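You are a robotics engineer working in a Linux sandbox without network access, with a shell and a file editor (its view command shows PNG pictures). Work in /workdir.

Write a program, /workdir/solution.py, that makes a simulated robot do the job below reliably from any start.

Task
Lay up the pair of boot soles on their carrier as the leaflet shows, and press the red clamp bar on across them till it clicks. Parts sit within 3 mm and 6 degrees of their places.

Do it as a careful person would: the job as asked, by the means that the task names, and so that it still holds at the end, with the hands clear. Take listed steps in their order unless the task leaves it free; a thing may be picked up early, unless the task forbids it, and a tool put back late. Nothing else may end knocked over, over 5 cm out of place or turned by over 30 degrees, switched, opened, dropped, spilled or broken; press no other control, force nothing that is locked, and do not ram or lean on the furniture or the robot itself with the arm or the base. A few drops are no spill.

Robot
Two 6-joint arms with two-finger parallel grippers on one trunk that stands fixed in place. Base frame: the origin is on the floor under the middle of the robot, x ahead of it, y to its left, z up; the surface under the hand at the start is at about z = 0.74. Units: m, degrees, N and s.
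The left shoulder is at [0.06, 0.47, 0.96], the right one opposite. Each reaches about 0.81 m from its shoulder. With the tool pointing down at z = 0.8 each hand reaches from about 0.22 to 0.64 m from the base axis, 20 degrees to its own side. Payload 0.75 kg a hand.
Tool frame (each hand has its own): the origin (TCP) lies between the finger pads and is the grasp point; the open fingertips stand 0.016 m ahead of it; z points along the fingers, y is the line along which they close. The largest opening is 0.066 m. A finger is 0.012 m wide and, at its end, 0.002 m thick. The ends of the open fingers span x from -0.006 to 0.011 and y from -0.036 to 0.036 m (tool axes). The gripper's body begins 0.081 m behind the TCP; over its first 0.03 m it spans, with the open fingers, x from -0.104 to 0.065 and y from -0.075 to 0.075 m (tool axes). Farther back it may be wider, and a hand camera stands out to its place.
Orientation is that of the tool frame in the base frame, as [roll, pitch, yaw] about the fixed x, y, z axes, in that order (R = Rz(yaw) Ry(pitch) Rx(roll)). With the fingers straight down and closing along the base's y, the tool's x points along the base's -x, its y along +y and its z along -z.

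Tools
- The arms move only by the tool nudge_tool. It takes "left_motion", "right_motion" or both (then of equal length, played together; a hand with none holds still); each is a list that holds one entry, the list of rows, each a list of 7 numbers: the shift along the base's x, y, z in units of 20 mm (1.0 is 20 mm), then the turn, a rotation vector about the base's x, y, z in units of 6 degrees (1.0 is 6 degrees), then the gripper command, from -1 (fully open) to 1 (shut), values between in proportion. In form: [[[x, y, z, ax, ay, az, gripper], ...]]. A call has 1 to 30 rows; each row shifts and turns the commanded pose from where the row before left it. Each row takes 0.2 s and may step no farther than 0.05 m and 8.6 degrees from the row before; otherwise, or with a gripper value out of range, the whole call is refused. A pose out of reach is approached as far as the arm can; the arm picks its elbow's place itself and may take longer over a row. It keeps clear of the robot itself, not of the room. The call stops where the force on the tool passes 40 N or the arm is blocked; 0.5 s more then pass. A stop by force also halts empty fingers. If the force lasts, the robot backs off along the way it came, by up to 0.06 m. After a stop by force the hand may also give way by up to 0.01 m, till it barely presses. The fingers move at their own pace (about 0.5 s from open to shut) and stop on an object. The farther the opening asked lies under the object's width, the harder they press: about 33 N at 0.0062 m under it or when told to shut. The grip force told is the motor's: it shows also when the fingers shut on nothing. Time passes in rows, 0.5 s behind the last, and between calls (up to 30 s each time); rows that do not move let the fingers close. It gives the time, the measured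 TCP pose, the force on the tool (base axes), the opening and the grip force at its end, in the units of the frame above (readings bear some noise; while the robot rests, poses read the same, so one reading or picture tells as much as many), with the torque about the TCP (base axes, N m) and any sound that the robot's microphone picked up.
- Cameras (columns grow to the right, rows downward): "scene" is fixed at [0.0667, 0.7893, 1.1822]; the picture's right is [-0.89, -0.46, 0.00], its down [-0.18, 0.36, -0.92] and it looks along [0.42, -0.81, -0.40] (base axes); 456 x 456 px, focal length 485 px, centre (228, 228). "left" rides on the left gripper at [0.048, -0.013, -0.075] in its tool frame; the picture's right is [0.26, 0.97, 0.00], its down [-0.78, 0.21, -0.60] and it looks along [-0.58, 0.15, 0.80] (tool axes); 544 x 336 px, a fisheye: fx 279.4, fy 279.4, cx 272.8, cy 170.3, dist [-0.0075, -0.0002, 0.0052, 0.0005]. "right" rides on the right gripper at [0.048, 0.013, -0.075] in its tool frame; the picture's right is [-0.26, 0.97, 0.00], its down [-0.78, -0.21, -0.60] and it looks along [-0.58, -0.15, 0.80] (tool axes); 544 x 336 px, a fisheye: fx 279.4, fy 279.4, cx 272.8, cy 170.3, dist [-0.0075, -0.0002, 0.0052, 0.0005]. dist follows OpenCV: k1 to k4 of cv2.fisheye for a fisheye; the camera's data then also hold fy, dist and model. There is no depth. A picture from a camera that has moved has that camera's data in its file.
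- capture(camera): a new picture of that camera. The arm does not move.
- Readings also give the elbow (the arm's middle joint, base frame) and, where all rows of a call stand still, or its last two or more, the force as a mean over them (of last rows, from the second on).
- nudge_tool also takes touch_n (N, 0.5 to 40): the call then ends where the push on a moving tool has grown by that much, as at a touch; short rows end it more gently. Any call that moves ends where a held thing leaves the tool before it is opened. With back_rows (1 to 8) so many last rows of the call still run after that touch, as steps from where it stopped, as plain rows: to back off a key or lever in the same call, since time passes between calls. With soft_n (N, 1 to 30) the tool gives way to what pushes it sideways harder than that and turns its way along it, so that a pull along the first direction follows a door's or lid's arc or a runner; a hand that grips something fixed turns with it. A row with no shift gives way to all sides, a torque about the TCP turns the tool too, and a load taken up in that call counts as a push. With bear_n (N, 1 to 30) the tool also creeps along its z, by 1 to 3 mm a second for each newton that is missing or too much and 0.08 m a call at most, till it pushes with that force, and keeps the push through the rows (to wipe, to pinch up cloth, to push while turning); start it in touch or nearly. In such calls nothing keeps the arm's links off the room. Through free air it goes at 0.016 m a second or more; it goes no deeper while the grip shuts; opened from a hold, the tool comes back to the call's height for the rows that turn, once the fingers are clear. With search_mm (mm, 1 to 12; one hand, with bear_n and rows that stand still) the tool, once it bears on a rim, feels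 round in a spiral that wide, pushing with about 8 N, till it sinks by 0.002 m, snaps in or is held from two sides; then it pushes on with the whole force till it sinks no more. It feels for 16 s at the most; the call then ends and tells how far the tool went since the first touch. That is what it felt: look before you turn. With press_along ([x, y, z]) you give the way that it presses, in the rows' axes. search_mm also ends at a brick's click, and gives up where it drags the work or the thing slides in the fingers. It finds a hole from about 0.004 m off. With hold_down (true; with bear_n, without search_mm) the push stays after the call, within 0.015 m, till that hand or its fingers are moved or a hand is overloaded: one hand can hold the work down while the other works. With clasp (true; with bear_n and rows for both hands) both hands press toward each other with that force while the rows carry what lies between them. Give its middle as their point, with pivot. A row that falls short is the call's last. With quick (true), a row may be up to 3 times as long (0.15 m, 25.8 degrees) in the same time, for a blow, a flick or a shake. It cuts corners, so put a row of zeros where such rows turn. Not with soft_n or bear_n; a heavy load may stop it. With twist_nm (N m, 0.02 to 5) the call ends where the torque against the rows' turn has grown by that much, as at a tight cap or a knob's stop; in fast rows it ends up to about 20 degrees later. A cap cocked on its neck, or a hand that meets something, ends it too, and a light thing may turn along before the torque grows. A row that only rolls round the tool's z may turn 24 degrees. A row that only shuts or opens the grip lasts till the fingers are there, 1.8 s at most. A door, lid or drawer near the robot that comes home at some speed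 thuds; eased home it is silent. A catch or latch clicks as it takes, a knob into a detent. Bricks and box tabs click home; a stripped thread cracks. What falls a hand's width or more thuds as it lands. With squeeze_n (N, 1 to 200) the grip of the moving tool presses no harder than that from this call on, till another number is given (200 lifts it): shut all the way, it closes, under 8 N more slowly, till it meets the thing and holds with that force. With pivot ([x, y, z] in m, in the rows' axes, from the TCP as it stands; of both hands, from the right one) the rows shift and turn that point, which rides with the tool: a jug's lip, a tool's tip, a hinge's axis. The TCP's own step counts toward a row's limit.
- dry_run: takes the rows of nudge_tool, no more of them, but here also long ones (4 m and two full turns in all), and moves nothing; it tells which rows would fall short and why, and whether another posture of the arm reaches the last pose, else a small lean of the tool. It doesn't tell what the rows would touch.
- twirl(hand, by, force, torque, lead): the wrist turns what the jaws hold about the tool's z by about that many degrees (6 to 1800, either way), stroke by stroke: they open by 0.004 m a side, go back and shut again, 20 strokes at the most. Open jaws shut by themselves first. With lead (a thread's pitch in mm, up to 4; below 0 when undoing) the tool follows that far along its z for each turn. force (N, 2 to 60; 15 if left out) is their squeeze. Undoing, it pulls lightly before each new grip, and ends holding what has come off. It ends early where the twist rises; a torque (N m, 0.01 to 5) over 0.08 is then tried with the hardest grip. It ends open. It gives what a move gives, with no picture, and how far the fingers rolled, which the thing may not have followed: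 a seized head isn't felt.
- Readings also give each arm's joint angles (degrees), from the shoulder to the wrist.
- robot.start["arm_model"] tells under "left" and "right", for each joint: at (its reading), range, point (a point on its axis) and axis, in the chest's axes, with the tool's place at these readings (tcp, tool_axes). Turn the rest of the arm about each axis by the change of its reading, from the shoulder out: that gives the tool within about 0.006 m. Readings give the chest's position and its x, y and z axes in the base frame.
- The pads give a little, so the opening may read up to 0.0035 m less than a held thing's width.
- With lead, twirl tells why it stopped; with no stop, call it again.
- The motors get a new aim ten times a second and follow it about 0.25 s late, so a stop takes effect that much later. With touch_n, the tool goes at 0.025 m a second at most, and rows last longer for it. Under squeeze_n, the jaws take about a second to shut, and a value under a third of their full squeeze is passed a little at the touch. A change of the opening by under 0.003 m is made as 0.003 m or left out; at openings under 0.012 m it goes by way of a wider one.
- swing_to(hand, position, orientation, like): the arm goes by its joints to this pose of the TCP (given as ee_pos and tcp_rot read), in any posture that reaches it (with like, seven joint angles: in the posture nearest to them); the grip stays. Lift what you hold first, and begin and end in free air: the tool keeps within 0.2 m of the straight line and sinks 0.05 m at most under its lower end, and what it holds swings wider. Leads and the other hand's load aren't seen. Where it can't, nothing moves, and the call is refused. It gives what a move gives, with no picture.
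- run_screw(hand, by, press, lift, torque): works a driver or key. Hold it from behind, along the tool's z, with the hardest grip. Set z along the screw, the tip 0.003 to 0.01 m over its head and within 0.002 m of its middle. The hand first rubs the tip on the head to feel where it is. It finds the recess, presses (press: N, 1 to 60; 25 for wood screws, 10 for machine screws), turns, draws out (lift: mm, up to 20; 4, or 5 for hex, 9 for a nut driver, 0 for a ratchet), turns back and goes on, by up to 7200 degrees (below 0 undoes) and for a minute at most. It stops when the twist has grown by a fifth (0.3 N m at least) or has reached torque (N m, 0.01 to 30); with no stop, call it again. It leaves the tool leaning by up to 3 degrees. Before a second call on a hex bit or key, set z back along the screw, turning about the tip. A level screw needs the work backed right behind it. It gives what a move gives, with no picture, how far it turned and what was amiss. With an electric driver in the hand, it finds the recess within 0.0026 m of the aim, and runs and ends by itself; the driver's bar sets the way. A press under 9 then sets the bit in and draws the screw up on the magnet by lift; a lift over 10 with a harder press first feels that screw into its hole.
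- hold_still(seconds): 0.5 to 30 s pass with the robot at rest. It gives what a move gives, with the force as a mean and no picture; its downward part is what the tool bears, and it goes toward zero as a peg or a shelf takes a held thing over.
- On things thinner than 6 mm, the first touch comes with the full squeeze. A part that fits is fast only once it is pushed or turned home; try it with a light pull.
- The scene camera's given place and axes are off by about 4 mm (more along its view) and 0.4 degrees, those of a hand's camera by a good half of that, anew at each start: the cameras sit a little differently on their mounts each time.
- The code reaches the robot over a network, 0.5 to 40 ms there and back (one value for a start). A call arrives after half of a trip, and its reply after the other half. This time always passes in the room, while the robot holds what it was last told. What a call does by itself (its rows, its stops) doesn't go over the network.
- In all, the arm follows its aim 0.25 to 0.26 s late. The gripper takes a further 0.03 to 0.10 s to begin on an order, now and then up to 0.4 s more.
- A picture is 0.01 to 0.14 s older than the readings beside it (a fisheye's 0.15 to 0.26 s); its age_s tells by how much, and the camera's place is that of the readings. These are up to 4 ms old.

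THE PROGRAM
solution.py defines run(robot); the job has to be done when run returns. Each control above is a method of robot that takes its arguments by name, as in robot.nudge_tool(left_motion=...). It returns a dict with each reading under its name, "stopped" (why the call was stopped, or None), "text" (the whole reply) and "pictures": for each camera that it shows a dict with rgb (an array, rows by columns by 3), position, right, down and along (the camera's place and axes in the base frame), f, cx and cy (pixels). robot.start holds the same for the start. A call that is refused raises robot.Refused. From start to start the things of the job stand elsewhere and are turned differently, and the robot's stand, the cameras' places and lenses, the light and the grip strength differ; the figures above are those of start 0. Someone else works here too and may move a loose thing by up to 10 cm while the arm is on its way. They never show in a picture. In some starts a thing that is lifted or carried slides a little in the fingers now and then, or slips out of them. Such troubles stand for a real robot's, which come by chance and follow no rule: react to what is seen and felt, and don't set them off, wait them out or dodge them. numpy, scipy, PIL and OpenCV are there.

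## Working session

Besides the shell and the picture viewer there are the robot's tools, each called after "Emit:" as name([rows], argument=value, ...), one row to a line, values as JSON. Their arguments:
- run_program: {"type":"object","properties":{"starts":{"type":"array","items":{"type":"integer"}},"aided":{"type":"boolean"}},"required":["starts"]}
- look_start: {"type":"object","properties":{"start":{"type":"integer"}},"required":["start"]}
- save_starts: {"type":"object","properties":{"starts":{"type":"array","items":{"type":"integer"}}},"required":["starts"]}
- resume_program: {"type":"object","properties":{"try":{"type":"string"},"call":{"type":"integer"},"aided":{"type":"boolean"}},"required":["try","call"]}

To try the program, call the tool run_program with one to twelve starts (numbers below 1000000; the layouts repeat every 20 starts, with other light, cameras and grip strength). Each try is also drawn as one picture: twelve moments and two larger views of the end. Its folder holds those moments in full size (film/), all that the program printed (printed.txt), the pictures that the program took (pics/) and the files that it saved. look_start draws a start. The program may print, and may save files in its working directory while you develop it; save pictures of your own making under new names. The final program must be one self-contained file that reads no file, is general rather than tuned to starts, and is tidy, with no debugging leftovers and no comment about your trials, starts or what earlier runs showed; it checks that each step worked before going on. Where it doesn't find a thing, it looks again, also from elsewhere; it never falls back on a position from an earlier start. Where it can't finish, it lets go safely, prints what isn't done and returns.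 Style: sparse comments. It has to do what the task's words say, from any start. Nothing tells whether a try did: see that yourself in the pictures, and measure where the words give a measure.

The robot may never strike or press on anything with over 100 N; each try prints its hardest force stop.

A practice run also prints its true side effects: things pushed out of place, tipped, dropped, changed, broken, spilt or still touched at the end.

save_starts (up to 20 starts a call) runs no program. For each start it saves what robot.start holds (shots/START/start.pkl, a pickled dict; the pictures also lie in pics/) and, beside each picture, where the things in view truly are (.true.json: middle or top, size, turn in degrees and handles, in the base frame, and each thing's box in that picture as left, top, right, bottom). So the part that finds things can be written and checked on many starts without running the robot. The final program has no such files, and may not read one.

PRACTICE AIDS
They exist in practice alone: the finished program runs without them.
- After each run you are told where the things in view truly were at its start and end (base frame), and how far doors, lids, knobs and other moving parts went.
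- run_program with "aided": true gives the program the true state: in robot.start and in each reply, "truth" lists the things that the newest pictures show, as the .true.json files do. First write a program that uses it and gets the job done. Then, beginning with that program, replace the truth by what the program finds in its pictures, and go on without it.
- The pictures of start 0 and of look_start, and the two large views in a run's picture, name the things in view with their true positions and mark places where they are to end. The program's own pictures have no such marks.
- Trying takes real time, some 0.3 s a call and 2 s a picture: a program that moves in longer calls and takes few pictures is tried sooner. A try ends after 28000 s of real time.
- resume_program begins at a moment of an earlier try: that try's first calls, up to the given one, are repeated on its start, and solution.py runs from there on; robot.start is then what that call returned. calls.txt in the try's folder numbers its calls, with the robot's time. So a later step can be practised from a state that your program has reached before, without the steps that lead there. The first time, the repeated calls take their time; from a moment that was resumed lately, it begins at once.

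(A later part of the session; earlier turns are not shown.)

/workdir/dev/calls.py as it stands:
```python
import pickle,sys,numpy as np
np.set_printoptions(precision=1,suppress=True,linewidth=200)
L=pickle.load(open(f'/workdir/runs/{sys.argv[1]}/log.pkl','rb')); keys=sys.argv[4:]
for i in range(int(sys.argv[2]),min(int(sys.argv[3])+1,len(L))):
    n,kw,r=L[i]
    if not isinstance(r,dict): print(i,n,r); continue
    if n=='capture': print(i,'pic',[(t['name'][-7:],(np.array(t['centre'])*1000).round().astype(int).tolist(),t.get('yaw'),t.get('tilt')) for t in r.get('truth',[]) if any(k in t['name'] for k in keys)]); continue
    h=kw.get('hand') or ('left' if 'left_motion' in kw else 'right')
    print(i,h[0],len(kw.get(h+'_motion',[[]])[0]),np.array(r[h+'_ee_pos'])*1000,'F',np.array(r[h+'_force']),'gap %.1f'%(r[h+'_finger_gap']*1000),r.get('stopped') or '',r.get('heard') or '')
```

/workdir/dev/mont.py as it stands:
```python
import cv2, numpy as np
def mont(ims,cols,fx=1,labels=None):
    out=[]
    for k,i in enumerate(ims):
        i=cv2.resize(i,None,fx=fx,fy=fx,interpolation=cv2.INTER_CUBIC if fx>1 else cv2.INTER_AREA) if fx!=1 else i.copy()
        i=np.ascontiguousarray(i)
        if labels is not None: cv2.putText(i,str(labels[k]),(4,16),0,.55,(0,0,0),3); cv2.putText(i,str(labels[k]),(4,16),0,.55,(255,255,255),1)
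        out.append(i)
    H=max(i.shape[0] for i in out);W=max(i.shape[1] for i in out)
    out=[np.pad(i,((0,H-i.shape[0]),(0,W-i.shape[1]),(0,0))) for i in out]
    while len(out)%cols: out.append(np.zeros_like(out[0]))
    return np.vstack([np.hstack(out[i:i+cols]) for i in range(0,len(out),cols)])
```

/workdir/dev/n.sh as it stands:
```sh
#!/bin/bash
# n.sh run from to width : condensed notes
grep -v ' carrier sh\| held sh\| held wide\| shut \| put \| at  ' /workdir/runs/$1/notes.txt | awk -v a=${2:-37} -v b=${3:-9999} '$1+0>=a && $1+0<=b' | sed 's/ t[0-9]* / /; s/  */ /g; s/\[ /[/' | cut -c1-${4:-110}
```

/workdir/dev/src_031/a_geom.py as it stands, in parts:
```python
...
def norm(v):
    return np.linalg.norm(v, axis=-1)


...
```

Emit:
run_program(starts=[217,166,178,173,168,161,144,155,163,156,159,237], aided=true)

```text
start 217: the program ran to its end; ended at 1350 s after 630 calls; force stops 0; side effects: none; picture: runs/031_start217/film.png
truly, at the start (base frame, m): sole carrier middle [0.588, -0.05, 0.769], turned -90.0 degrees; heel counter middle [0.472, 0.206, 0.775], turned 63.0 degrees; toe guard middle [0.713, 0.158, 0.766], turned -90.0 degrees; heel cushion middle [0.558, 0.145, 0.754], turned -90.0 degrees; nylon shank middle [0.609, 0.241, 0.754], turned -166.0 degrees; forefoot pad middle [0.633, 0.15, 0.754], turned -90.0 degrees; left insole middle [0.604, -0.44, 0.763], turned -90.0 degrees; heel counter middle [0.483, -0.25, 0.775], turned -3.0 degrees; toe guard middle [0.747, -0.297, 0.766], turned -103.0 degrees; heel cushion middle [0.576, -0.256, 0.754], turned -90.0 degrees; nylon shank middle [0.535, -0.345, 0.754], turned -110.0 degrees; forefoot pad middle [0.651, -0.261, 0.754], turned -90.0 degrees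; right insole middle [0.587, 0.329, 0.763], turned -90.0 degrees; clamp bar middle [0.604, -0.513, 0.756], turned 180.0 degrees; sole parts board middle [0.605, -0.371, 0.75], turned -90.0 degrees
truly, at the end (base frame, m): sole carrier middle [0.552, -0.05, 0.769], turned -91.0 degrees; heel counter middle [0.435, 0.026, 0.798], turned -90.0 degrees; toe guard middle [0.669, 0.008, 0.789], turned -98.0 degrees; left insole middle [0.552, 0.016, 0.784], turned -90.0 degrees; heel counter middle [0.433, -0.122, 0.798], turned -90.0 degrees; toe guard middle [0.668, -0.109, 0.789], turned -83.0 degrees; right insole middle [0.549, -0.115, 0.784], turned -91.0 degrees; clamp bar middle [0.552, -0.05, 0.794], turned -91.0 degrees; sole parts board middle [0.605, -0.371, 0.75], turned -90.0 degrees; sole parts board middle [0.588, 0.24, 0.75], turned -90.0 degrees
Both soles are laid up and the clamp bar has clicked.

start 166: the program ran to its end; ended at 1282 s after 573 calls; force stops 0; side effects: none; picture: runs/031_start166/film.png
truly, at the start (base frame, m): sole carrier middle [0.538, 0.05, 0.769], turned -90.0 degrees; heel counter middle [0.413, 0.271, 0.775], turned 76.0 degrees; toe guard middle [0.663, 0.258, 0.766], turned -90.0 degrees; heel cushion middle [0.508, 0.245, 0.754], turned -90.0 degrees; nylon shank middle [0.528, 0.328, 0.754], turned -90.0 degrees; forefoot pad middle [0.583, 0.25, 0.754], turned -90.0 degrees; left insole middle [0.548, -0.336, 0.763], turned -89.0 degrees; heel counter middle [0.411, -0.162, 0.775], turned -167.0 degrees; toe guard middle [0.693, -0.175, 0.766], turned 117.0 degrees; heel cushion middle [0.525, -0.192, 0.754], turned -54.0 degrees; nylon shank middle [0.442, -0.275, 0.754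], turned 86.0 degrees; forefoot pad middle [0.59, -0.156, 0.754], turned -89.0 degrees; right insole middle [0.537, 0.429, 0.763], turned -90.0 degrees; clamp bar middle [0.55, -0.409, 0.756], turned -179.0 degrees; sole parts board middle [0.538, 0.34, 0.75], turned -90.0 degrees
truly, at the end (base frame, m): sole carrier middle [0.526, 0.051, 0.769], turned -88.0 degrees; heel counter middle [0.406, 0.12, 0.798], turned -88.0 degrees; toe guard middle [0.641, 0.114, 0.789], turned -95.0 degrees; left insole middle [0.524, 0.115, 0.784], turned -88.0 degrees; heel counter middle [0.412, -0.027, 0.798], turned -89.0 degrees; toe guard middle [0.645, -0.003, 0.789], turned -81.0 degrees; right insole middle [0.528, -0.014, 0.784], turned -88.0 degrees; clamp bar middle [0.526, 0.051, 0.794], turned 92.0 degrees; sole parts board middle [0.538, 0.34, 0.75], turned -90.0 degrees; sole parts board middle [0.547, -0.267, 0.75], turned -89.0 degrees; orange t-shirt middle [0.556, -0.648, 0.784], its own corners (two of the hem, then the upper outer ends) [[0.65, -0.639, 0.744], [0.546, -0.667, 0.742], [0.637, -0.519, 0.752], [0.625, -0.707, 0.741]], the middle of its top edge [0.446, -0.615, 0.744], 12% lying open
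Both soles are laid up and the clamp bar has clicked.

start 178: the program ran to its end; ended at 1158 s after 511 calls; force stops 0; side effects: none; picture: runs/031_start178/film.png
truly, at the start (base frame, m): sole carrier middle [0.538, 0.05, 0.769], turned -90.0 degrees; heel counter middle [0.418, 0.255, 0.775], turned -90.0 degrees; toe guard middle [0.663, 0.258, 0.766], turned -90.0 degrees; heel cushion middle [0.513, 0.237, 0.754], turned 44.0 degrees; nylon shank middle [0.528, 0.328, 0.754], turned -90.0 degrees; forefoot pad middle [0.583, 0.25, 0.754], turned -90.0 degrees; left insole middle [0.576, -0.354, 0.763], turned -90.0 degrees; heel counter middle [0.414, -0.172, 0.773], turned 11.0 degrees; toe guard middle [0.703, -0.184, 0.766], turned -90.0 degrees; heel cushion middle [0.547, -0.17, 0.754], turned -90.0 degrees; nylon shank middle [0.522, -0.268, 0.754], turned 131.0 degrees; forefoot pad middle [0.622, -0.175, 0.754], turned -90.0 degrees; right insole middle [0.537, 0.429, 0.763], turned -90.0 degrees; clamp bar middle [0.577, -0.427, 0.756], turned 180.0 degrees; sole parts board middle [0.538, 0.34, 0.75], turned -90.0 degrees
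truly, at the end (base frame, m): sole carrier middle [0.506, 0.057, 0.769], turned -89.0 degrees; heel counter middle [0.387, 0.127, 0.798], turned -89.0 degrees; toe guard middle [0.621, 0.118, 0.789], turned -95.0 degrees; left insole middle [0.504, 0.12, 0.784], turned -89.0 degrees; heel counter middle [0.39, -0.02, 0.798], turned -88.0 degrees; toe guard middle [0.624, 0.001, 0.789], turned -82.0 degrees; right insole middle [0.506, -0.007, 0.784], turned -88.0 degrees; clamp bar middle [0.506, 0.057, 0.794], turned -89.0 degrees; sole parts board middle [0.538, 0.34, 0.75], turned -90.0 degrees; sole parts board middle [0.578, -0.285, 0.75], turned -90.0 degrees; orange t-shirt middle [0.556, -0.648, 0.784], its own corners (two of the hem, then the upper outer ends) [[0.65, -0.639, 0.744], [0.546, -0.667, 0.742], [0.637, -0.519, 0.752], [0.625, -0.707, 0.741]], the middle of its top edge [0.446, -0.615, 0.744], 12% lying open
Both soles are laid up and the clamp bar has clicked.

start 173: the program ran to its end; ended at 1349 s after 612 calls; force stops 0; side effects: none; picture: runs/031_start173/film.png
truly, at the start (base frame, m): sole carrier middle [0.538, 0.0, 0.769], turned -90.0 degrees; heel counter middle [0.401, 0.231, 0.775], turned 149.0 degrees; toe guard middle [0.663, 0.208, 0.766], turned -90.0 degrees; heel cushion middle [0.508, 0.195, 0.754], turned -90.0 degrees; nylon shank middle [0.528, 0.278, 0.754], turned -90.0 degrees; forefoot pad middle [0.583, 0.2, 0.754], turned -90.0 degrees; left insole middle [0.537, -0.379, 0.763], turned -90.0 degrees; heel counter middle [0.418, -0.205, 0.775], turned -90.0 degrees; toe guard middle [0.705, -0.247, 0.766], turned 72.0 degrees; heel cushion middle [0.515, -0.175, 0.754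], turned 127.0 degrees; nylon shank middle [0.549, -0.282, 0.754], turned -135.0 degrees; forefoot pad middle [0.583, -0.2, 0.754], turned -90.0 degrees; right insole middle [0.537, 0.379, 0.763], turned -90.0 degrees; clamp bar middle [0.538, -0.452, 0.756], turned -180.0 degrees
truly, at the end (base frame, m): sole carrier middle [0.51, -0.011, 0.769], turned -91.0 degrees; heel counter middle [0.394, 0.065, 0.798], turned -91.0 degrees; toe guard middle [0.628, 0.046, 0.789], turned -98.0 degrees; left insole middle [0.511, 0.054, 0.784], turned -90.0 degrees; heel counter middle [0.391, -0.082, 0.798], turned -91.0 degrees; toe guard middle [0.625, -0.071, 0.789], turned -84.0 degrees; right insole middle [0.508, -0.075, 0.784], turned -91.0 degrees; clamp bar middle [0.51, -0.011, 0.794], turned 89.0 degrees; sole parts board middle [0.538, -0.31, 0.75], turned -90.0 degrees; sole parts board middle [0.538, 0.29, 0.75], turned -90.0 degrees; orange t-shirt middle [0.556, -0.698, 0.784], its own corners (two of the hem, then the upper outer ends) [[0.65, -0.689, 0.744], [0.546, -0.717, 0.742], [0.637, -0.569, 0.752], [0.625, -0.757, 0.741]], the middle of its top edge [0.446, -0.665, 0.744], 12% lying open
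Both soles are laid up and the clamp bar has clicked.

start 168: the program ran to its end; ended at 1223 s after 563 calls; force stops 0; side effects: none; picture: runs/031_start168/film.png
truly, at the start (base frame, m): sole carrier middle [0.538, 0.0, 0.769], turned -90.0 degrees; heel counter middle [0.405, 0.237, 0.775], turned -18.0 degrees; toe guard middle [0.671, 0.215, 0.766], turned -90.0 degrees; heel cushion middle [0.514, 0.183, 0.754], turned -94.0 degrees; nylon shank middle [0.55, 0.271, 0.754], turned 105.0 degrees; forefoot pad middle [0.591, 0.207, 0.754], turned -90.0 degrees; left insole middle [0.581, -0.403, 0.763], turned -84.0 degrees; heel counter middle [0.443, -0.243, 0.775], turned -84.0 degrees; toe guard middle [0.687, -0.219, 0.766], turned -84.0 degrees; heel cushion middle [0.543, -0.21, 0.754], turned 23.0 degrees; nylon shank middle [0.482, -0.335, 0.754], turned 46.0 degrees; forefoot pad middle [0.606, -0.22, 0.754], turned -84.0 degrees; right insole middle [0.545, 0.386, 0.763], turned -90.0 degrees; clamp bar middle [0.59, -0.475, 0.756], turned -174.0 degrees; sole parts board middle [0.546, 0.297, 0.75], turned -90.0 degrees; sole parts board middle [0.574, -0.334, 0.75], turned -84.0 degrees
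truly, at the end (base frame, m): sole carrier middle [0.507, -0.012, 0.769], turned -90.0 degrees; heel counter middle [0.39, 0.063, 0.798], turned -91.0 degrees; toe guard middle [0.624, 0.046, 0.789], turned -98.0 degrees; left insole middle [0.508, 0.053, 0.784], turned -90.0 degrees; heel counter middle [0.389, -0.086, 0.798], turned -90.0 degrees; toe guard middle [0.623, -0.071, 0.789], turned -84.0 degrees; right insole middle [0.506, -0.077, 0.784], turned -90.0 degrees; clamp bar middle [0.507, -0.012, 0.794], turned -90.0 degrees; sole parts board middle [0.574, -0.334, 0.75], turned -84.0 degrees; sole parts board middle [0.546, 0.297, 0.75], turned -90.0 degrees; orange t-shirt middle [0.557, -0.697, 0.784], its own corners (two of the hem, then the upper outer ends) [[0.651, -0.689, 0.744], [0.546, -0.717, 0.742], [0.637, -0.568, 0.752], [0.626, -0.757, 0.741]], the middle of its top edge [0.446, -0.665, 0.744], 12% lying open
Both soles are laid up and the clamp bar has clicked.

start 161: the program ran to its end; ended at 1289 s after 485 calls; force stops 0; side effects: none; picture: runs/031_start161/film.png
truly, at the start (base frame, m): sole carrier middle [0.538, -0.05, 0.769], turned -90.0 degrees; heel counter middle [0.396, 0.161, 0.775], turned 35.0 degrees; toe guard middle [0.69, 0.163, 0.765], turned 176.0 degrees; heel cushion middle [0.498, 0.131, 0.754], turned -25.0 degrees; nylon shank middle [0.56, 0.228, 0.754], turned -94.0 degrees; forefoot pad middle [0.583, 0.15, 0.754], turned -90.0 degrees; left insole middle [0.538, -0.429, 0.763], turned -90.0 degrees; heel counter middle [0.43, -0.272, 0.775], turned 78.0 degrees; toe guard middle [0.714, -0.285, 0.764], turned -98.0 degrees; heel cushion middle [0.532, -0.279,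 0.754], turned 85.0 degrees; nylon shank middle [0.528, -0.328, 0.754], turned -90.0 degrees; forefoot pad middle [0.619, -0.246, 0.754], turned -176.0 degrees; right insole middle [0.537, 0.329, 0.763], turned -90.0 degrees; clamp bar middle [0.573, -0.514, 0.756], turned -178.0 degrees; sole parts board middle [0.538, -0.36, 0.75], turned -90.0 degrees
truly, at the end (base frame, m): sole carrier middle [0.514, -0.053, 0.769], turned -90.0 degrees; heel counter middle [0.397, 0.022, 0.798], turned -91.0 degrees; toe guard middle [0.732, 0.148, 0.763], turned 165.0 degrees; heel cushion middle [0.41, 0.023, 0.777], turned -25.0 degrees; nylon shank middle [0.493, 0.022, 0.777], turned -93.0 degrees; forefoot pad middle [0.583, 0.011, 0.777], turned -97.0 degrees; left insole middle [0.538, -0.429, 0.763], turned -90.0 degrees; heel counter middle [0.396, -0.126, 0.798], turned -90.0 degrees; toe guard middle [0.714, -0.285, 0.764], turned -98.0 degrees; heel cushion middle [0.409, -0.126, 0.777], turned 85.0 degrees; nylon shank middle [0.492, -0.127, 0.777], turned 92.0 degrees; forefoot pad middle [0.583, -0.117, 0.777], turned -84.0 degrees; right insole middle [0.537, 0.329, 0.763], turned -90.0 degrees; clamp bar middle [0.573, -0.514, 0.756], turned -178.0 degrees; sole parts board middle [0.538, -0.36, 0.75], turned -90.0 degrees; sole parts board middle [0.538, 0.24, 0.75], turned -90.0 degrees
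Stopped: there is no way to take the left toe guard.
Not done: lay the left toe guard, lay the right toe guard, lay the left insole, lay the right insole, lay the clamp bar, press the clamp bar on

start 144: the program ran to its end; ended at 1281 s after 573 calls; force stops 0; side effects: none; picture: runs/031_start144/film.png
truly, at the start (base frame, m): sole carrier middle [0.488, -0.05, 0.769], turned -90.0 degrees; heel counter middle [0.33, 0.181, 0.773], turned -173.0 degrees; toe guard middle [0.613, 0.158, 0.766], turned -90.0 degrees; heel cushion middle [0.458, 0.145, 0.754], turned -90.0 degrees; nylon shank middle [0.478, 0.228, 0.754], turned -90.0 degrees; forefoot pad middle [0.533, 0.15, 0.754], turned -90.0 degrees; left insole middle [0.5, -0.44, 0.763], turned -93.0 degrees; heel counter middle [0.352, -0.256, 0.775], turned 33.0 degrees; toe guard middle [0.661, -0.245, 0.765], turned 177.0 degrees; heel cushion middle [0.479, -0.255, 0.754], turned -92.0 degrees; nylon shank middle [0.534, -0.385, 0.754], turned -93.0 degrees; forefoot pad middle [0.554, -0.263, 0.754], turned -92.0 degrees; right insole middle [0.487, 0.329, 0.763], turned -90.0 degrees; clamp bar middle [0.498, -0.513, 0.756], turned 178.0 degrees; sole parts board middle [0.488, 0.24, 0.75], turned -90.0 degrees; sole parts board middle [0.504, -0.371, 0.75], turned -92.0 degrees
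truly, at the end (base frame, m): sole carrier middle [0.489, -0.055, 0.769], turned -91.0 degrees; heel counter middle [0.372, 0.021, 0.798], turned -91.0 degrees; toe guard middle [0.606, 0.002, 0.789], turned -97.0 degrees; left insole middle [0.488, 0.009, 0.784], turned -91.0 degrees; heel counter middle [0.371, -0.128, 0.798], turned -91.0 degrees; toe guard middle [0.605, -0.116, 0.789], turned -84.0 degrees; right insole middle [0.488, -0.12, 0.784], turned -91.0 degrees; clamp bar middle [0.489, -0.055, 0.794], turned 89.0 degrees; sole parts board middle [0.504, -0.371, 0.75], turned -93.0 degrees; sole parts board middle [0.488, 0.24, 0.75], turned -90.0 degrees; orange t-shirt middle [0.507, -0.747, 0.784], its own corners (two of the hem, then the upper outer ends) [[0.601, -0.739, 0.744], [0.496, -0.767, 0.742], [0.587, -0.618, 0.752], [0.576, -0.807, 0.741]], the middle of its top edge [0.396, -0.715, 0.744], 12% lying open; edge fence middle [0.593, 0.702, 0.769], turned -180.0 degrees
Both soles are laid up and the clamp bar has clicked.

start 155: the program ran to its end; ended at 1645 s after 730 calls; force stops 0; side effects: none; picture: runs/031_start155/film.png
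truly, at the start (base frame, m): sole carrier middle [0.488, 0.1, 0.769], turned -90.0 degrees; heel counter middle [0.341, 0.334, 0.775], turned -112.0 degrees; toe guard middle [0.613, 0.308, 0.766], turned -90.0 degrees; heel cushion middle [0.458, 0.295, 0.754], turned -90.0 degrees; nylon shank middle [0.488, 0.394, 0.754], turned -121.0 degrees; forefoot pad middle [0.533, 0.3, 0.754], turned -90.0 degrees; left insole middle [0.487, -0.279, 0.763], turned -90.0 degrees; heel counter middle [0.334, -0.111, 0.775], turned -77.0 degrees; toe guard middle [0.647, -0.146, 0.763], turned -47.0 degrees; heel cushion middle [0.418, -0.129, 0.754], turned -15.0 degrees; nylon shank middle [0.478, -0.178, 0.754], turned -90.0 degrees; forefoot pad middle [0.533, -0.1, 0.754], turned -90.0 degrees; right insole middle [0.487, 0.479, 0.763], turned -90.0 degrees; clamp bar middle [0.488, -0.352, 0.756], turned -180.0 degrees; sole parts board middle [0.488, 0.39, 0.75], turned -90.0 degrees; sole parts board middle [0.488, -0.21, 0.75], turned -90.0 degrees
truly, at the end (base frame, m): sole carrier middle [0.489, 0.099, 0.769], turned -90.0 degrees; heel counter middle [0.372, 0.173, 0.798], turned -91.0 degrees; toe guard middle [0.606, 0.158, 0.789], turned -96.0 degrees; left insole middle [0.488, 0.164, 0.784], turned -90.0 degrees; heel counter middle [0.372, 0.026, 0.798], turned -90.0 degrees; toe guard middle [0.606, 0.042, 0.789], turned -83.0 degrees; right insole middle [0.488, 0.036, 0.784], turned -90.0 degrees; clamp bar middle [0.489, 0.099, 0.794], turned 90.0 degrees; sole parts board middle [0.488, 0.39, 0.75], turned -90.0 degrees; orange t-shirt middle [0.506, -0.598, 0.784], its own corners (two of the hem, then the upper outer ends) [[0.6, -0.589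, 0.744], [0.496, -0.617, 0.742], [0.587, -0.469, 0.752], [0.575, -0.657, 0.741]], the middle of its top edge [0.396, -0.565, 0.744], 12% lying open; sole parts board middle [0.488, -0.21, 0.75], turned -90.0 degrees
Both soles are laid up and the clamp bar has clicked.

start 163: the program ran to its end; ended at 1238 s after 570 calls; force stops 0; side effects: none; picture: runs/031_start163/film.png
truly, at the start (base frame, m): sole carrier middle [0.488, 0.1, 0.769], turned -90.0 degrees; heel counter middle [0.342, 0.3, 0.775], turned -149.0 degrees; toe guard middle [0.632, 0.324, 0.766], turned -73.0 degrees; heel cushion middle [0.449, 0.28, 0.754], turned 79.0 degrees; nylon shank middle [0.494, 0.377, 0.754], turned 117.0 degrees; forefoot pad middle [0.533, 0.3, 0.754], turned -90.0 degrees; left insole middle [0.488, -0.279, 0.763], turned -90.0 degrees; heel counter middle [0.377, -0.15, 0.775], turned -178.0 degrees; toe guard middle [0.613, -0.108, 0.766], turned -90.0 degrees; heel cushion middle [0.43, -0.077, 0.754], turned -42.0 degrees; nylon shank middle [0.652, -0.22, 0.754], turned 172.0 degrees; forefoot pad middle [0.533, -0.1, 0.754], turned -90.0 degrees; right insole middle [0.487, 0.479, 0.763], turned -90.0 degrees; clamp bar middle [0.5, -0.363, 0.756], turned -1.0 degrees; sole parts board middle [0.488, 0.39, 0.75], turned -90.0 degrees; sole parts board middle [0.488, -0.21, 0.75], turned -90.0 degrees
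truly, at the end (base frame, m): sole carrier middle [0.487, 0.099, 0.769], turned -90.0 degrees; heel counter middle [0.37, 0.174, 0.798], turned -90.0 degrees; toe guard middle [0.604, 0.157, 0.789], turned -98.0 degrees; left insole middle [0.486, 0.165, 0.784], turned -90.0 degrees; heel counter middle [0.368, 0.026, 0.798], turned -90.0 degrees; toe guard middle [0.603, 0.04, 0.789], turned -84.0 degrees; right insole middle [0.486, 0.035, 0.784], turned -90.0 degrees; clamp bar middle [0.487, 0.099, 0.794], turned 90.0 degrees; sole parts board middle [0.488, 0.39, 0.75], turned -90.0 degrees; orange t-shirt middle [0.506, -0.597, 0.784], its own corners (two of the hem, then the upper outer ends) [[0.601, -0.589, 0.744], [0.496, -0.617, 0.742], [0.587, -0.468, 0.752], [0.575, -0.657, 0.741]], the middle of its top edge [0.396, -0.565, 0.744], 12% lying open; sole parts board middle [0.488, -0.21, 0.75], turned -90.0 degrees
Both soles are laid up and the clamp bar has clicked.

start 156: the program ran to its end; ended at 1150 s after 505 calls; force stops 0; side effects: none; picture: runs/031_start156/film.png
truly, at the start (base frame, m): sole carrier middle [0.438, -0.05, 0.769], turned -90.0 degrees; heel counter middle [0.318, 0.155, 0.775], turned -90.0 degrees; toe guard middle [0.578, 0.183, 0.766], turned -173.0 degrees; heel cushion middle [0.393, 0.137, 0.754], turned -31.0 degrees; nylon shank middle [0.425, 0.243, 0.754], turned 72.0 degrees; forefoot pad middle [0.483, 0.15, 0.754], turned -90.0 degrees; left insole middle [0.482, -0.452, 0.763], turned -81.0 degrees; heel counter middle [0.301, -0.287, 0.775], turned 22.0 degrees; toe guard middle [0.612, -0.253, 0.764], turned -176.0 degrees; heel cushion middle [0.423, -0.275, 0.754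], turned -81.0 degrees; nylon shank middle [0.531, -0.372, 0.754], turned -98.0 degrees; forefoot pad middle [0.498, -0.267, 0.754], turned -81.0 degrees; right insole middle [0.437, 0.329, 0.763], turned -90.0 degrees; clamp bar middle [0.511, -0.529, 0.756], turned 14.0 degrees; sole parts board middle [0.471, -0.383, 0.75], turned -81.0 degrees; sole parts board middle [0.438, 0.24, 0.75], turned -90.0 degrees
truly, at the end (base frame, m): sole carrier middle [0.448, -0.053, 0.769], turned -88.0 degrees; heel counter middle [0.329, 0.018, 0.798], turned -88.0 degrees; toe guard middle [0.564, 0.009, 0.789], turned -95.0 degrees; left insole middle [0.446, 0.012, 0.784], turned -88.0 degrees; heel counter middle [0.333, -0.13, 0.798], turned -88.0 degrees; toe guard middle [0.567, -0.108, 0.789], turned -82.0 degrees; right insole middle [0.45, -0.118, 0.784], turned -88.0 degrees; clamp bar middle [0.448, -0.053, 0.794], turned -88.0 degrees; sole parts board middle [0.471, -0.383, 0.75], turned -81.0 degrees; sole parts board middle [0.438, 0.24, 0.75], turned -90.0 degrees; orange t-shirt middle [0.457, -0.747, 0.784], its own corners (two of the hem, then the upper outer ends) [[0.551, -0.739, 0.744], [0.446, -0.767, 0.742], [0.537, -0.618, 0.752], [0.526, -0.807, 0.741]], the middle of its top edge [0.346, -0.715, 0.744], 12% lying open; edge fence middle [0.543, 0.702, 0.769], turned -180.0 degrees; polishing cloth middle [0.72, 0.338, 0.761], its own corners [[0.674, 0.295, 0.745], [0.721, 0.248, 0.745], [0.779, 0.383, 0.745], [0.659, 0.352, 0.752]], 22% lying open
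Both soles are laid up and the clamp bar has clicked.

start 159: the program ran to its end; ended at 1432 s after 654 calls; force stops 0; side effects: none; picture: runs/031_start159/film.png
truly, at the start (base frame, m): sole carrier middle [0.488, -0.05, 0.769], turned -90.0 degrees; heel counter middle [0.349, 0.226, 0.775], turned 96.0 degrees; toe guard middle [0.613, 0.158, 0.766], turned -90.0 degrees; heel cushion middle [0.389, 0.129, 0.754], turned 142.0 degrees; nylon shank middle [0.525, 0.214, 0.754], turned 75.0 degrees; forefoot pad middle [0.533, 0.15, 0.754], turned -90.0 degrees; left insole middle [0.488, -0.429, 0.763], turned -90.0 degrees; heel counter middle [0.325, -0.285, 0.775], turned 108.0 degrees; toe guard middle [0.661, -0.292, 0.763], turned -5.0 degrees; heel cushion middle [0.454, -0.269, 0.754], turned -169.0 degrees; nylon shank middle [0.44, -0.348, 0.754], turned -106.0 degrees; forefoot pad middle [0.533, -0.25, 0.754], turned -90.0 degrees; right insole middle [0.487, 0.329, 0.763], turned -90.0 degrees; clamp bar middle [0.421, -0.528, 0.754], turned 170.0 degrees; sole parts board middle [0.488, 0.24, 0.75], turned -90.0 degrees; sole parts board middle [0.488, -0.36, 0.75], turned -90.0 degrees
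truly, at the end (base frame, m): sole carrier middle [0.488, -0.05, 0.769], turned -90.0 degrees; heel counter middle [0.37, 0.024, 0.798], turned -91.0 degrees; toe guard middle [0.604, 0.008, 0.789], turned -97.0 degrees; left insole middle [0.487, 0.014, 0.784], turned -90.0 degrees; heel counter middle [0.371, -0.124, 0.798], turned -89.0 degrees; toe guard middle [0.605, -0.108, 0.789], turned -83.0 degrees; right insole middle [0.488, -0.114, 0.784], turned -90.0 degrees; clamp bar middle [0.488, -0.05, 0.794], turned -89.0 degrees; sole parts board middle [0.488, -0.36, 0.75], turned -90.0 degrees; sole parts board middle [0.488, 0.24, 0.75], turned -90.0 degrees; orange t-shirt middle [0.507, -0.747, 0.784], its own corners (two of the hem, then the upper outer ends) [[0.601, -0.739, 0.744], [0.496, -0.767, 0.742], [0.587, -0.618, 0.752], [0.576, -0.807, 0.741]], the middle of its top edge [0.396, -0.715, 0.744], 12% lying open; edge fence middle [0.593, 0.702, 0.769], turned -180.0 degrees
Both soles are laid up and the clamp bar has clicked.

start 237: the program ran to its end; ended at 1546 s after 683 calls; force stops 0; side effects: none; picture: runs/031_start237/film.png
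truly, at the start (base frame, m): sole carrier middle [0.588, -0.05, 0.769], turned -90.0 degrees; heel counter middle [0.472, 0.206, 0.775], turned 63.0 degrees; toe guard middle [0.713, 0.158, 0.766], turned -90.0 degrees; heel cushion middle [0.558, 0.145, 0.754], turned -90.0 degrees; nylon shank middle [0.609, 0.241, 0.754], turned -166.0 degrees; forefoot pad middle [0.633, 0.15, 0.754], turned -90.0 degrees; left insole middle [0.604, -0.44, 0.763], turned -90.0 degrees; heel counter middle [0.483, -0.25, 0.775], turned -3.0 degrees; toe guard middle [0.747, -0.297, 0.766], turned -103.0 degrees; heel cushion middle [0.576, -0.255, 0.754], turned -90.0 degrees; nylon shank middle [0.535, -0.345, 0.754], turned -110.0 degrees; forefoot pad middle [0.651, -0.261, 0.754], turned -90.0 degrees; right insole middle [0.587, 0.329, 0.763], turned -90.0 degrees; clamp bar middle [0.604, -0.513, 0.756], turned 180.0 degrees; sole parts board middle [0.588, 0.24, 0.75], turned -90.0 degrees; sole parts board middle [0.605, -0.371, 0.75], turned -90.0 degrees
truly, at the end (base frame, m): sole carrier middle [0.556, -0.05, 0.769], turned -90.0 degrees; heel counter middle [0.438, 0.024, 0.798], turned -90.0 degrees; toe guard middle [0.673, 0.007, 0.789], turned -97.0 degrees; left insole middle [0.554, 0.014, 0.784], turned -91.0 degrees; heel counter middle [0.437, -0.123, 0.798], turned -90.0 degrees; toe guard middle [0.672, -0.11, 0.789], turned -86.0 degrees; right insole middle [0.554, -0.115, 0.784], turned -90.0 degrees; clamp bar middle [0.556, -0.05, 0.794], turned -91.0 degrees; sole parts board middle [0.605, -0.371, 0.75], turned -90.0 degrees; sole parts board middle [0.588, 0.24, 0.75], turned -90.0 degrees
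Both soles are laid up and the clamp bar has clicked.
```

```bash
cd /workdir; python3 dev/fin.py '031*'; python3 dev/s.py '031*' | fold -w 230
```

```text
031_start144 
031_start155 rgua(0.0 2.0 0.0 y0 t0 @729) rins(-0.0 2.0 0.0 y0 t0 @729)
031_start156 lcou(1.6 1.1 0.0 y0 t0 @504)
031_start159 
031_start161 lcus(-0.0 2.0 0.0 y-0 t0 @484) lgua MISSING rgua MISSING lins MISSING rins MISSING  bar MISSING
031_start163 
031_start166 
031_start168 lins(2.0 0.0 0.0 y0 t0 @562)
031_start173 
031_start178 lcus(-1.7 -1.1 0.0 y-0 t0 @510) lcou(0.2 -1.9 0.0 y0 t0 @510) lins(0.1 -2.0 0.0 y0 t0 @510)
031_start217 rgua(0.0 2.0 0.0 y2 t0 @629)
031_start237 lgua(0.0 -2.0 0.0 y-0 t0 @682)
== 031_start144
36 lehecu l10 p1. | 60 rihecu r10 p1. | 87 lesh l15 p1. | 112 rish r10(26.0) p1. | 140 lefopa l35 p2. | 185 rifopa r20 p3. | 232 leheco l10 p3. | 269 riheco r10 p3. | 315 letogu l40 p1 l40 p1. | 365 ritogu r35 p1........... | 411 
lein r-20 p1. | 436 riin l35 p1 r0 p1 r0 p1.... | 519 clba r15 r20 p1. | 558 reach 15 {563 snap} 25 i[-0.4 1.7 4.3 w0.6]
== 031_start155
36 lehecu l10 l10 p1. | 84 rihecu r10 p3. | 130 lesh l15 p1. | 158 rish r25 p2. | 200 lefopa l10 p1. | 221 rifopa r20 p1 l35 p2. | 281 leheco l10 p3. | 314 riheco r10 p2. | 345 letogu l20 p1. | 368 ritogu r30 p1 l40 p1........... 
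| 436 lein r35(10.5) p1 l0 p1. | 477 riin l-10 <485 SLIP>...... l0 p5... | 592 clba r30 <601 SLIP>.. r10 <639 SLIP>.. r20 p1 r40 p1. | 714 reach 15 {721 snap} 25.
== 031_start156
36 lehecu l10 p2. | 71 rihecu r10 p1. | 95 lesh l15 p5. | 150 rish r10 p1. | 179 lefopa l25 p1. | 206 rifopa r10 p1. | 236 leheco l10 p1. | 262 riheco r10 p1. | 287 letogu l25 p1 l30 p1. | 332 ritogu r20 p1........... | 372 lein r
15 p1. | 397 riin l20 p1 r0 p2..... | 465 clba r20 p1. | 490 reach 15 {496 snap} 25.
== 031_start159
36 lehecu l10 p1. | 62 rihecu r10 <69 SLIP> r10 p2. | 128 lesh l10 p1. | 153 rish r10 r10 p1. | 201 lefopa l35 <208 SLIP> l35 l40 p1 l35 p1. | 264 rifopa r20 p2. | 295 leheco l10 p1. | 316 riheco r10 p7 i[3.7 0.7 5.6 w0.9] i[3.6 0
.6 5.6 w0.9] <383 the right heel counter does not sit in its place> r10 p4. | 427 letogu l40 p2. | 456 ritogu r25 p1 r25 p2...... i[0.1 0.8 2.8 w0.9].... | 519 lein r-20 p2. | 546 riin l20 p1 r0 p2 i[2.3 1.1 1.9 w0.9].... | 609 cl
ba r30(24.5) p2. | 639 reach 15 {644 snap} 25.
== 031_start161
 | 36 reach | 40 post | 47 lehecu l10 p1. | 78 rihecu r10 p1. | 104 lesh l20 l20 p3. | 179 rish r10 p1. | 204 lefopa l25 p1 l40 <230 SLIP> l40 l40 l40 p1. | 287 rifopa r25 p1. | 319 leheco l10 p1. | 342 riheco r10 p2. | 375 letogu
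 l-50(inf) <388 there is no way to take the left toe guard> l-50(inf) <402 there is no way to take the left toe guard> l-50(inf) <416 there is no way to take the left toe guard> l-50(inf) <430 there is no way to take the left toe 
guard> l-50(inf) <444 there is no way to take the left toe guard> l-50(inf) <457 there is no way to take the left toe guard> l-50(inf) <470 there is no way to take the left toe guard> l-50(inf) <484 there is no way to take the lef
t toe guard>
== 031_start163
36 lehecu l10 p2. | 71 rihecu r10 p1. | 95 lesh l15 p1. | 123 rish r35 p1. | 156 lefopa l10 p1. | 187 rifopa r15 p1 r40 p3 i[-0.1 0.4 2.4 w0.9] i[-0.2 0.5 2.0 w0.8] <259 the right forefoot pad does not sit in its place> l35 p1. | 
285 leheco l10 p2. | 312 riheco r10 p4. | 359 letogu l20 p3. | 402 ritogu r40 p1........... | 447 lein r30(10.0) p1 l5 p1. | 491 riin l-10 p1... | 531 clba r30 p1. | 554 reach 15 {561 snap} 25.
== 031_start166
 | 36 reach | 41 post | 48 lehecu l10 p1. | 67 rihecu r10 p1. | 90 lesh l10 p3. | 138 rish r15 p1. | 159 lefopa l20 p1 i[2.4 -0.4 4.5 w0.9] i[2.3 -0.4 4.1 w0.8] <192 the left forefoot pad does not sit in its place> l30 <204 the fi
ngers missed the left forefoot pad>. | 209 rifopa r25 p1 r40 p1. | 252 leheco l10 p1. | 273 riheco r10 p4. | 319 letogu l25 p1. | 342 ritogu r-40(16.2) p1 r45 p1........... | 401 lein r25 p1 l0 p3. | 460 riin l-20 p1. | 484 reach 
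| 488 post.. | 510 clba r10 p1 r40 p2. | 557 reach 15 {564 snap} 25.
== 031_start168
 | 37 reach | 41 post | 48 lehecu l10 p1. | 70 rihecu r10 p1. | 90 lesh l15 p1. | 117 rish r10 p2. | 162 lefopa l30 p1. | 186 rifopa r30 p3. | 231 leheco l10 p1. | 253 riheco r10 p1. | 279 letogu l40 p2. | 317 ritogu r35 p3.......
.... | 379 lein r-25(11.8) p1 l0 p1 l15 p3. | 456 riin l25 p1 r0 p1 i[1.2 2.4 6.6 w0.8]... | 517 clba r25 p2. | 548 reach 15 25 {554 snap} 30.
== 031_start173
 | 36 reach | 40 post | 47 lehecu l10 p2. | 82 rihecu r10 p1. | 107 lesh l15 p7. | 190 rish r10 p2. | 231 lefopa l30 p1. | 256 rifopa r30 p2. | 288 leheco l10 p3. | 323 riheco r10 p1. | 345 letogu l40 p1. | 372 ritogu r25 p1 r40 p
1...... i[1.0 -0.1 2.2 w0.8].... | 428 lein r25(10.6) p1 l0 p1. | 478 riin l25 <485 SLIP>...... i[2.4 0.3 -0.0 w0.8] l-25 p1 r5 p1... | 573 clba r20 p1. | 596 reach 15 25 {602 snap} 30.
== 031_start178
 | 36 reach | 42 post | 49 lehecu l10 p4. | 97 rihecu r10 p1. | 122 lesh l10 p2. | 159 rish r20 p1. | 186 lefopa l25 p1. | 217 rifopa r40 <224 SLIP> r40 r40(25.3) p1. | 264 leheco l10 p1. | 287 riheco r10 p1. | 309 letogu l30 p1. 
| 329 ritogu r45 p1........... | 370 lein r25(9.1) p1 l0 p2. | 420 riin l-20 p1... | 456 clba r10 p1 r40 p1. | 495 reach 15 {502 snap} 25.
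== 031_start217
 | 36 reach | 40 post | 47 lehecu l10 p1. | 73 rihecu r10 p1. | 98 lesh l25 p2. | 135 rish r10 p4. | 199 lefopa l25 p1 l40 p1. | 244 rifopa r25 p1. | 275 leheco l10 p1. | 298 riheco r10 p6. | 347 letogu l40(9.1) p1 l45 p1 l45 p1. 
| 405 ritogu r40 p2 i[-0.6 1.5 1.8 w0.6] i[0.5 0.4 3.1 w0.8].... i[0.6 0.2 2.5 w0.8].... | 455 lein r0 p1 r35 p1. | 498 riin l40(10.2) p1 r0 p1. | 545 reach | 549 post... | 571 clba r30 p4. | 616 reach 15 {621 snap} 25.
== 031_start237
 | 36 reach | 41 post | 48 lehecu l10 p1. | 73 rihecu r10 p1. | 96 lesh l25 l25 p7. | 192 rish r10 p2. | 227 lefopa l25 <238 the fingers missed the left forefoot pad> l35(10.2) p1 l40 <268 SLIP> l40 <294 SLIP> l40(16.9) p1 l40 p2.
 | 364 rifopa r25 p1. | 387 leheco l10 p1. | 410 riheco r10 p1. | 436 letogu l45 p1. | 461 ritogu r40 p4 i[-0.6 0.2 2.0 w0.6]..... i[-0.1 -0.4 3.1 w0.8].... | 527 lein r0 p1 r30 p1. | 572 riin l40(9.3) p1 r0 p1. | 614 reach | 618 
post... | 640 clba r30 p1. | 669 reach 15 {674 snap} 25.
```

```bash
cd /workdir; a=$(grep -n 'plan left toe' runs/031_start161/notes.txt | head -1 | cut -d: -f2 | awk '{print $1}'); echo $a; awk -v a=$a '$1+0>=a' runs/031_start161/notes.txt | grep -v ' dry \| carrier ' | sed 's/  */ /g' | cut -c1-110 | head -40; python3 dev/calls.py 031_start161 $a $((a+45)) 'toe guard' | cut -c1-150
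```

```text
5 t12 fingers sh0.81 n108 [-0.31 -0.25 0.33]
22 t65 fingers sh0.82 n108 [-0.03 -0.1 -3.38]
36 t107 left heel cushion sh0.94 n127 [-0.61 -2.04 0.02 0.02 0.07 -0. 0.94 0.07]
36 t107 left shank sh0.85 n330 [ 0.95 -0.05 0.64 0.06 -0.11 -3.67 0.85 0.12]
36 t107 left shank sh0.85 n330 [ 0.95 -0.05 0.63 0.06 -0.12 6.32 0.85 0.13]
36 t107 left forefoot pad sh0.95 n250 [ 1.91 -0.5 0.35 0.16 0.03 0.11 0.95 0.16]
36 t107 left forefoot pad sh0.74 n244 [ 0.03 0.46 0.63 0.07 0.05 -9.7 0.74 0.09]
36 t107 left heel counter sh0.90 n345 [-0.17 -2.04 -1.47 0.01 -0.22 -5.02 0.9 0.22]
36 t107 left toe guard sh0.87 n378 [-1.02 -2.33 -1.57 -2.69 4.1 -3.54 0.87 4.91]
36 t107 left toe guard sh0.54 n380 [-1.25 -1.59 3.01 -1.19 0.5 8.94 0.54 1.29]
36 t107 left insole sh0.60 n395 [ 0.69 2.32 -1.27 0.53 -0.92 -2.52 0.6 1.06]
36 t107 left insole sh0.67 n408 [ 1.96 4.73 2.69 -2.36 0.9 -2.66 0.67 2.53]
36 t107 right insole sh0.89 n77 [-0.12 0.19 1.13 0.04 0.08 -0.12 0.89 0.09]
36 t107 right insole sh0.70 n197 [-1.52 -3.32 -2.55 0.26 0.37 -4.23 0.7 0.45]
36 t107 right heel cushion sh0.89 n158 [-0.75 1.02 0.14 0.04 -0.02 -0. 0.89 0.05]
36 t107 right shank sh0.86 n314 [ 0.58 -0.33 -0.46 0.08 0.23 0.11 0.86 0.24]
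36 t107 right forefoot pad sh0.92 n233 [ 0.81 1.32 0.5 -0.11 0.18 3.51 0.92 0.21]
36 t107 right forefoot pad sh0.68 n230 [ 2.04 0.77 0.52 0.07 -0.09 -5.59 0.68 0.11]
36 t107 right heel counter sh0.91 n350 [-0.34 -0.23 -0.62 0.36 0.47 -2.63 0.91 0.59]
36 t107 right toe guard sh0.95 n380 [ 5.1 0.08 -3.49 0.41 15.59 1.18 0.95 15.6 ]
36 t107 right toe guard sh0.51 n378 [-0.38 0.62 -1.06 1.38 0.46 2.6 0.51 1.46]
36 t107 clamp bar sh0.96 n291 [ 0.67 -4.69 -2.68 -0.03 0.3 2.24 0.96 0.3 ]
36 t107 clamp bar sh0.82 n295 [-5.61 -4.66 -3.08 -0.11 0.18 2.29 0.82 0.21]
36 t107 reach right 0.847151291330686 30 -15
40 t126 post [-25.78 0. ] 17.4
47 t138 plan left heel cushion left 0.2 10
50 t150 left heel cushion sh0.80 n60 [-1.74 2.77 -0.26 0.06 -0.06 -0.02 0.8 0.08]
55 t163 at [ 1.19 -0.24 2.3 -0.07 -0.36 0.25]
56 t164 shut 35.0 29.4
58 t166 held sh0.72 n46 [-0.32 0.28 0.68 0.12 -0.09 -0.21]
58 t166 held wide sh0.73 n46 [-0.36 0.27 0.84 0.15 -0.09 -0.06]
58 t166 put 0.0 True
60 t171 held sh0.65 n46 [-0.08 0.1 -0.05 0.06 0.02 -0.01]
60 t171 held wide sh0.68 n46 [-0.02 0.15 -0.33 0.51 0.03 -0.03]
71 t191 held sh0.68 n46 [ 0.01 0.12 -0.18 0.01 0.04 -0.01]
71 t191 held wide sh0.73 n46 [ 0.55 0.23 -1.53 -0.54 -0.06 -0.03]
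71 t191 poke [-0.24 0.77 -0.02 0.8 0.17 0.42 1.7 ]
78 t203 left heel cushion sh0.90 n120 [-0.01 0.27 1.18 0.84 0.28 0.16 0.9 0.89]
78 t203 inspect [-0.01 0.27 1.18 0.84 0.28 0.16 0.9 ]
78 t203 plan right heel cushion right 0.2 10Traceback (most recent call last):
  File "/workdir/dev/calls.py", line 4, in <module>
    for i in range(int(sys.argv[2]),min(int(sys.argv[3])+1,len(L))):
                                        ~~~^^^^^^^^^^^^^
ValueError: invalid literal for int() with base 10: 'toe guard'
```

```bash
cd /workdir; dev/n.sh 031_start161 375 402 130; python3 - <<'E'
import pickle,numpy as np
L=pickle.load(open('/workdir/runs/031_start161/log.pkl','rb')); last={}
for i,(n,kw,r) in enumerate(L):
    if not isinstance(r,dict): continue
    for t in r.get('truth') or []:
        if t['name']=='toe guard' and t['centre'][1]>0 or t['name']=='forefoot pad' and t['centre'][1]>-.05:
            p=np.array(t['centre'])*1000
            if t['name'] not in last or np.linalg.norm(p-last[t['name']])>2.5: print(i,t['name'],p,t.get('yaw'),t.get('tilt')); last[t['name']]=p
E
python3 dev/replay.py 031_start161 '384:toe guard' '388:toe guard' 386:carrier
```

```text
375 right heel counter sh0.85 n221 [1.29 -0.51 0.22 -0.78 0.7 3.59 0.85 1.05]
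375 inspect [1.29 -0.51 0.22 -0.78 0.7 3.59 0.85]
375 plan left toe guard left inf -50
383 left toe guard sh0.88 n374 [0.61 -4.5 -1.53 6.66 7.59 4.12 0.88 10.09]
383 left toe guard sh0.71 n382 [-2.7 -1.25 5.4 1.48 3.25 4.26 0.71 3.57]
383 left toe guard sh0.53 n380 [-0.51 -0.78 1.34 0.24 0.67 9.09 0.53 0.71]
388 left toe guard sh0.83 n355 [0.07 0.44 0.93 0.4 0.17 0.17 0.83 10.48]
388 TROUBLE there is no way to take the left toe guard
390 plan left toe guard left inf -50
397 left toe guard sh0.90 n378 [0.12 -2.54 0.3 6.92 7.5 4.11 0.9 10.2 ]
397 left toe guard sh0.89 n378 [-4.88 0. 8.91 6.62 7.1 4.14 0.89 9.71]
397 left toe guard sh0.68 n377 [0.07 -0.64 -7.02 10.98 6.22 5.04 0.68 12.61]
402 left toe guard sh0.83 n355 [-0.24 0.01 -0.3 0.06 0.54 0.34 0.83 10.66]
402 TROUBLE there is no way to take the left toe guard
0 toe guard [690. 163. 765.] 176.0 9
0 forefoot pad [583. 150. 754.] -90.0 0
212 forefoot pad [584. 150. 778.] -90.0 0
214 forefoot pad [598. 186. 763.] -60.0 1
216 forefoot pad [599. 186. 756.] -60.0 1
230 toe guard [732. 148. 763.] 165.0 10
230 forefoot pad [645. 198. 754.] -43.0 0
266 forefoot pad [645. 196. 778.] -43.0 1
268 forefoot pad [583.   6. 793.] -98.0 3
270 forefoot pad [582.   8. 785.] -98.0 3
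271 forefoot pad [582.  10. 788.] -98.0 3
272 forefoot pad [584.   8. 788.] -98.0 3
273 forefoot pad [584.   9. 791.] -98.0 3
274 forefoot pad [583.   9. 785.] -98.0 3
275 forefoot pad [582.  10. 790.] -98.0 3
276 forefoot pad [583.   7. 785.] -99.0 3
277 forefoot pad [583.   8. 790.] -99.0 3
278 forefoot pad [582.   9. 784.] -99.0 3
279 forefoot pad [583.   9. 779.] -99.0 3
283 forefoot pad [583.  11. 777.] -97.0 0Traceback (most recent call last):
  File "/workdir/dev/replay.py", line 57, in <module>
    ims.append(draw(G,c[-1]))
                      ~^^^^
IndexError: list index out of range
```

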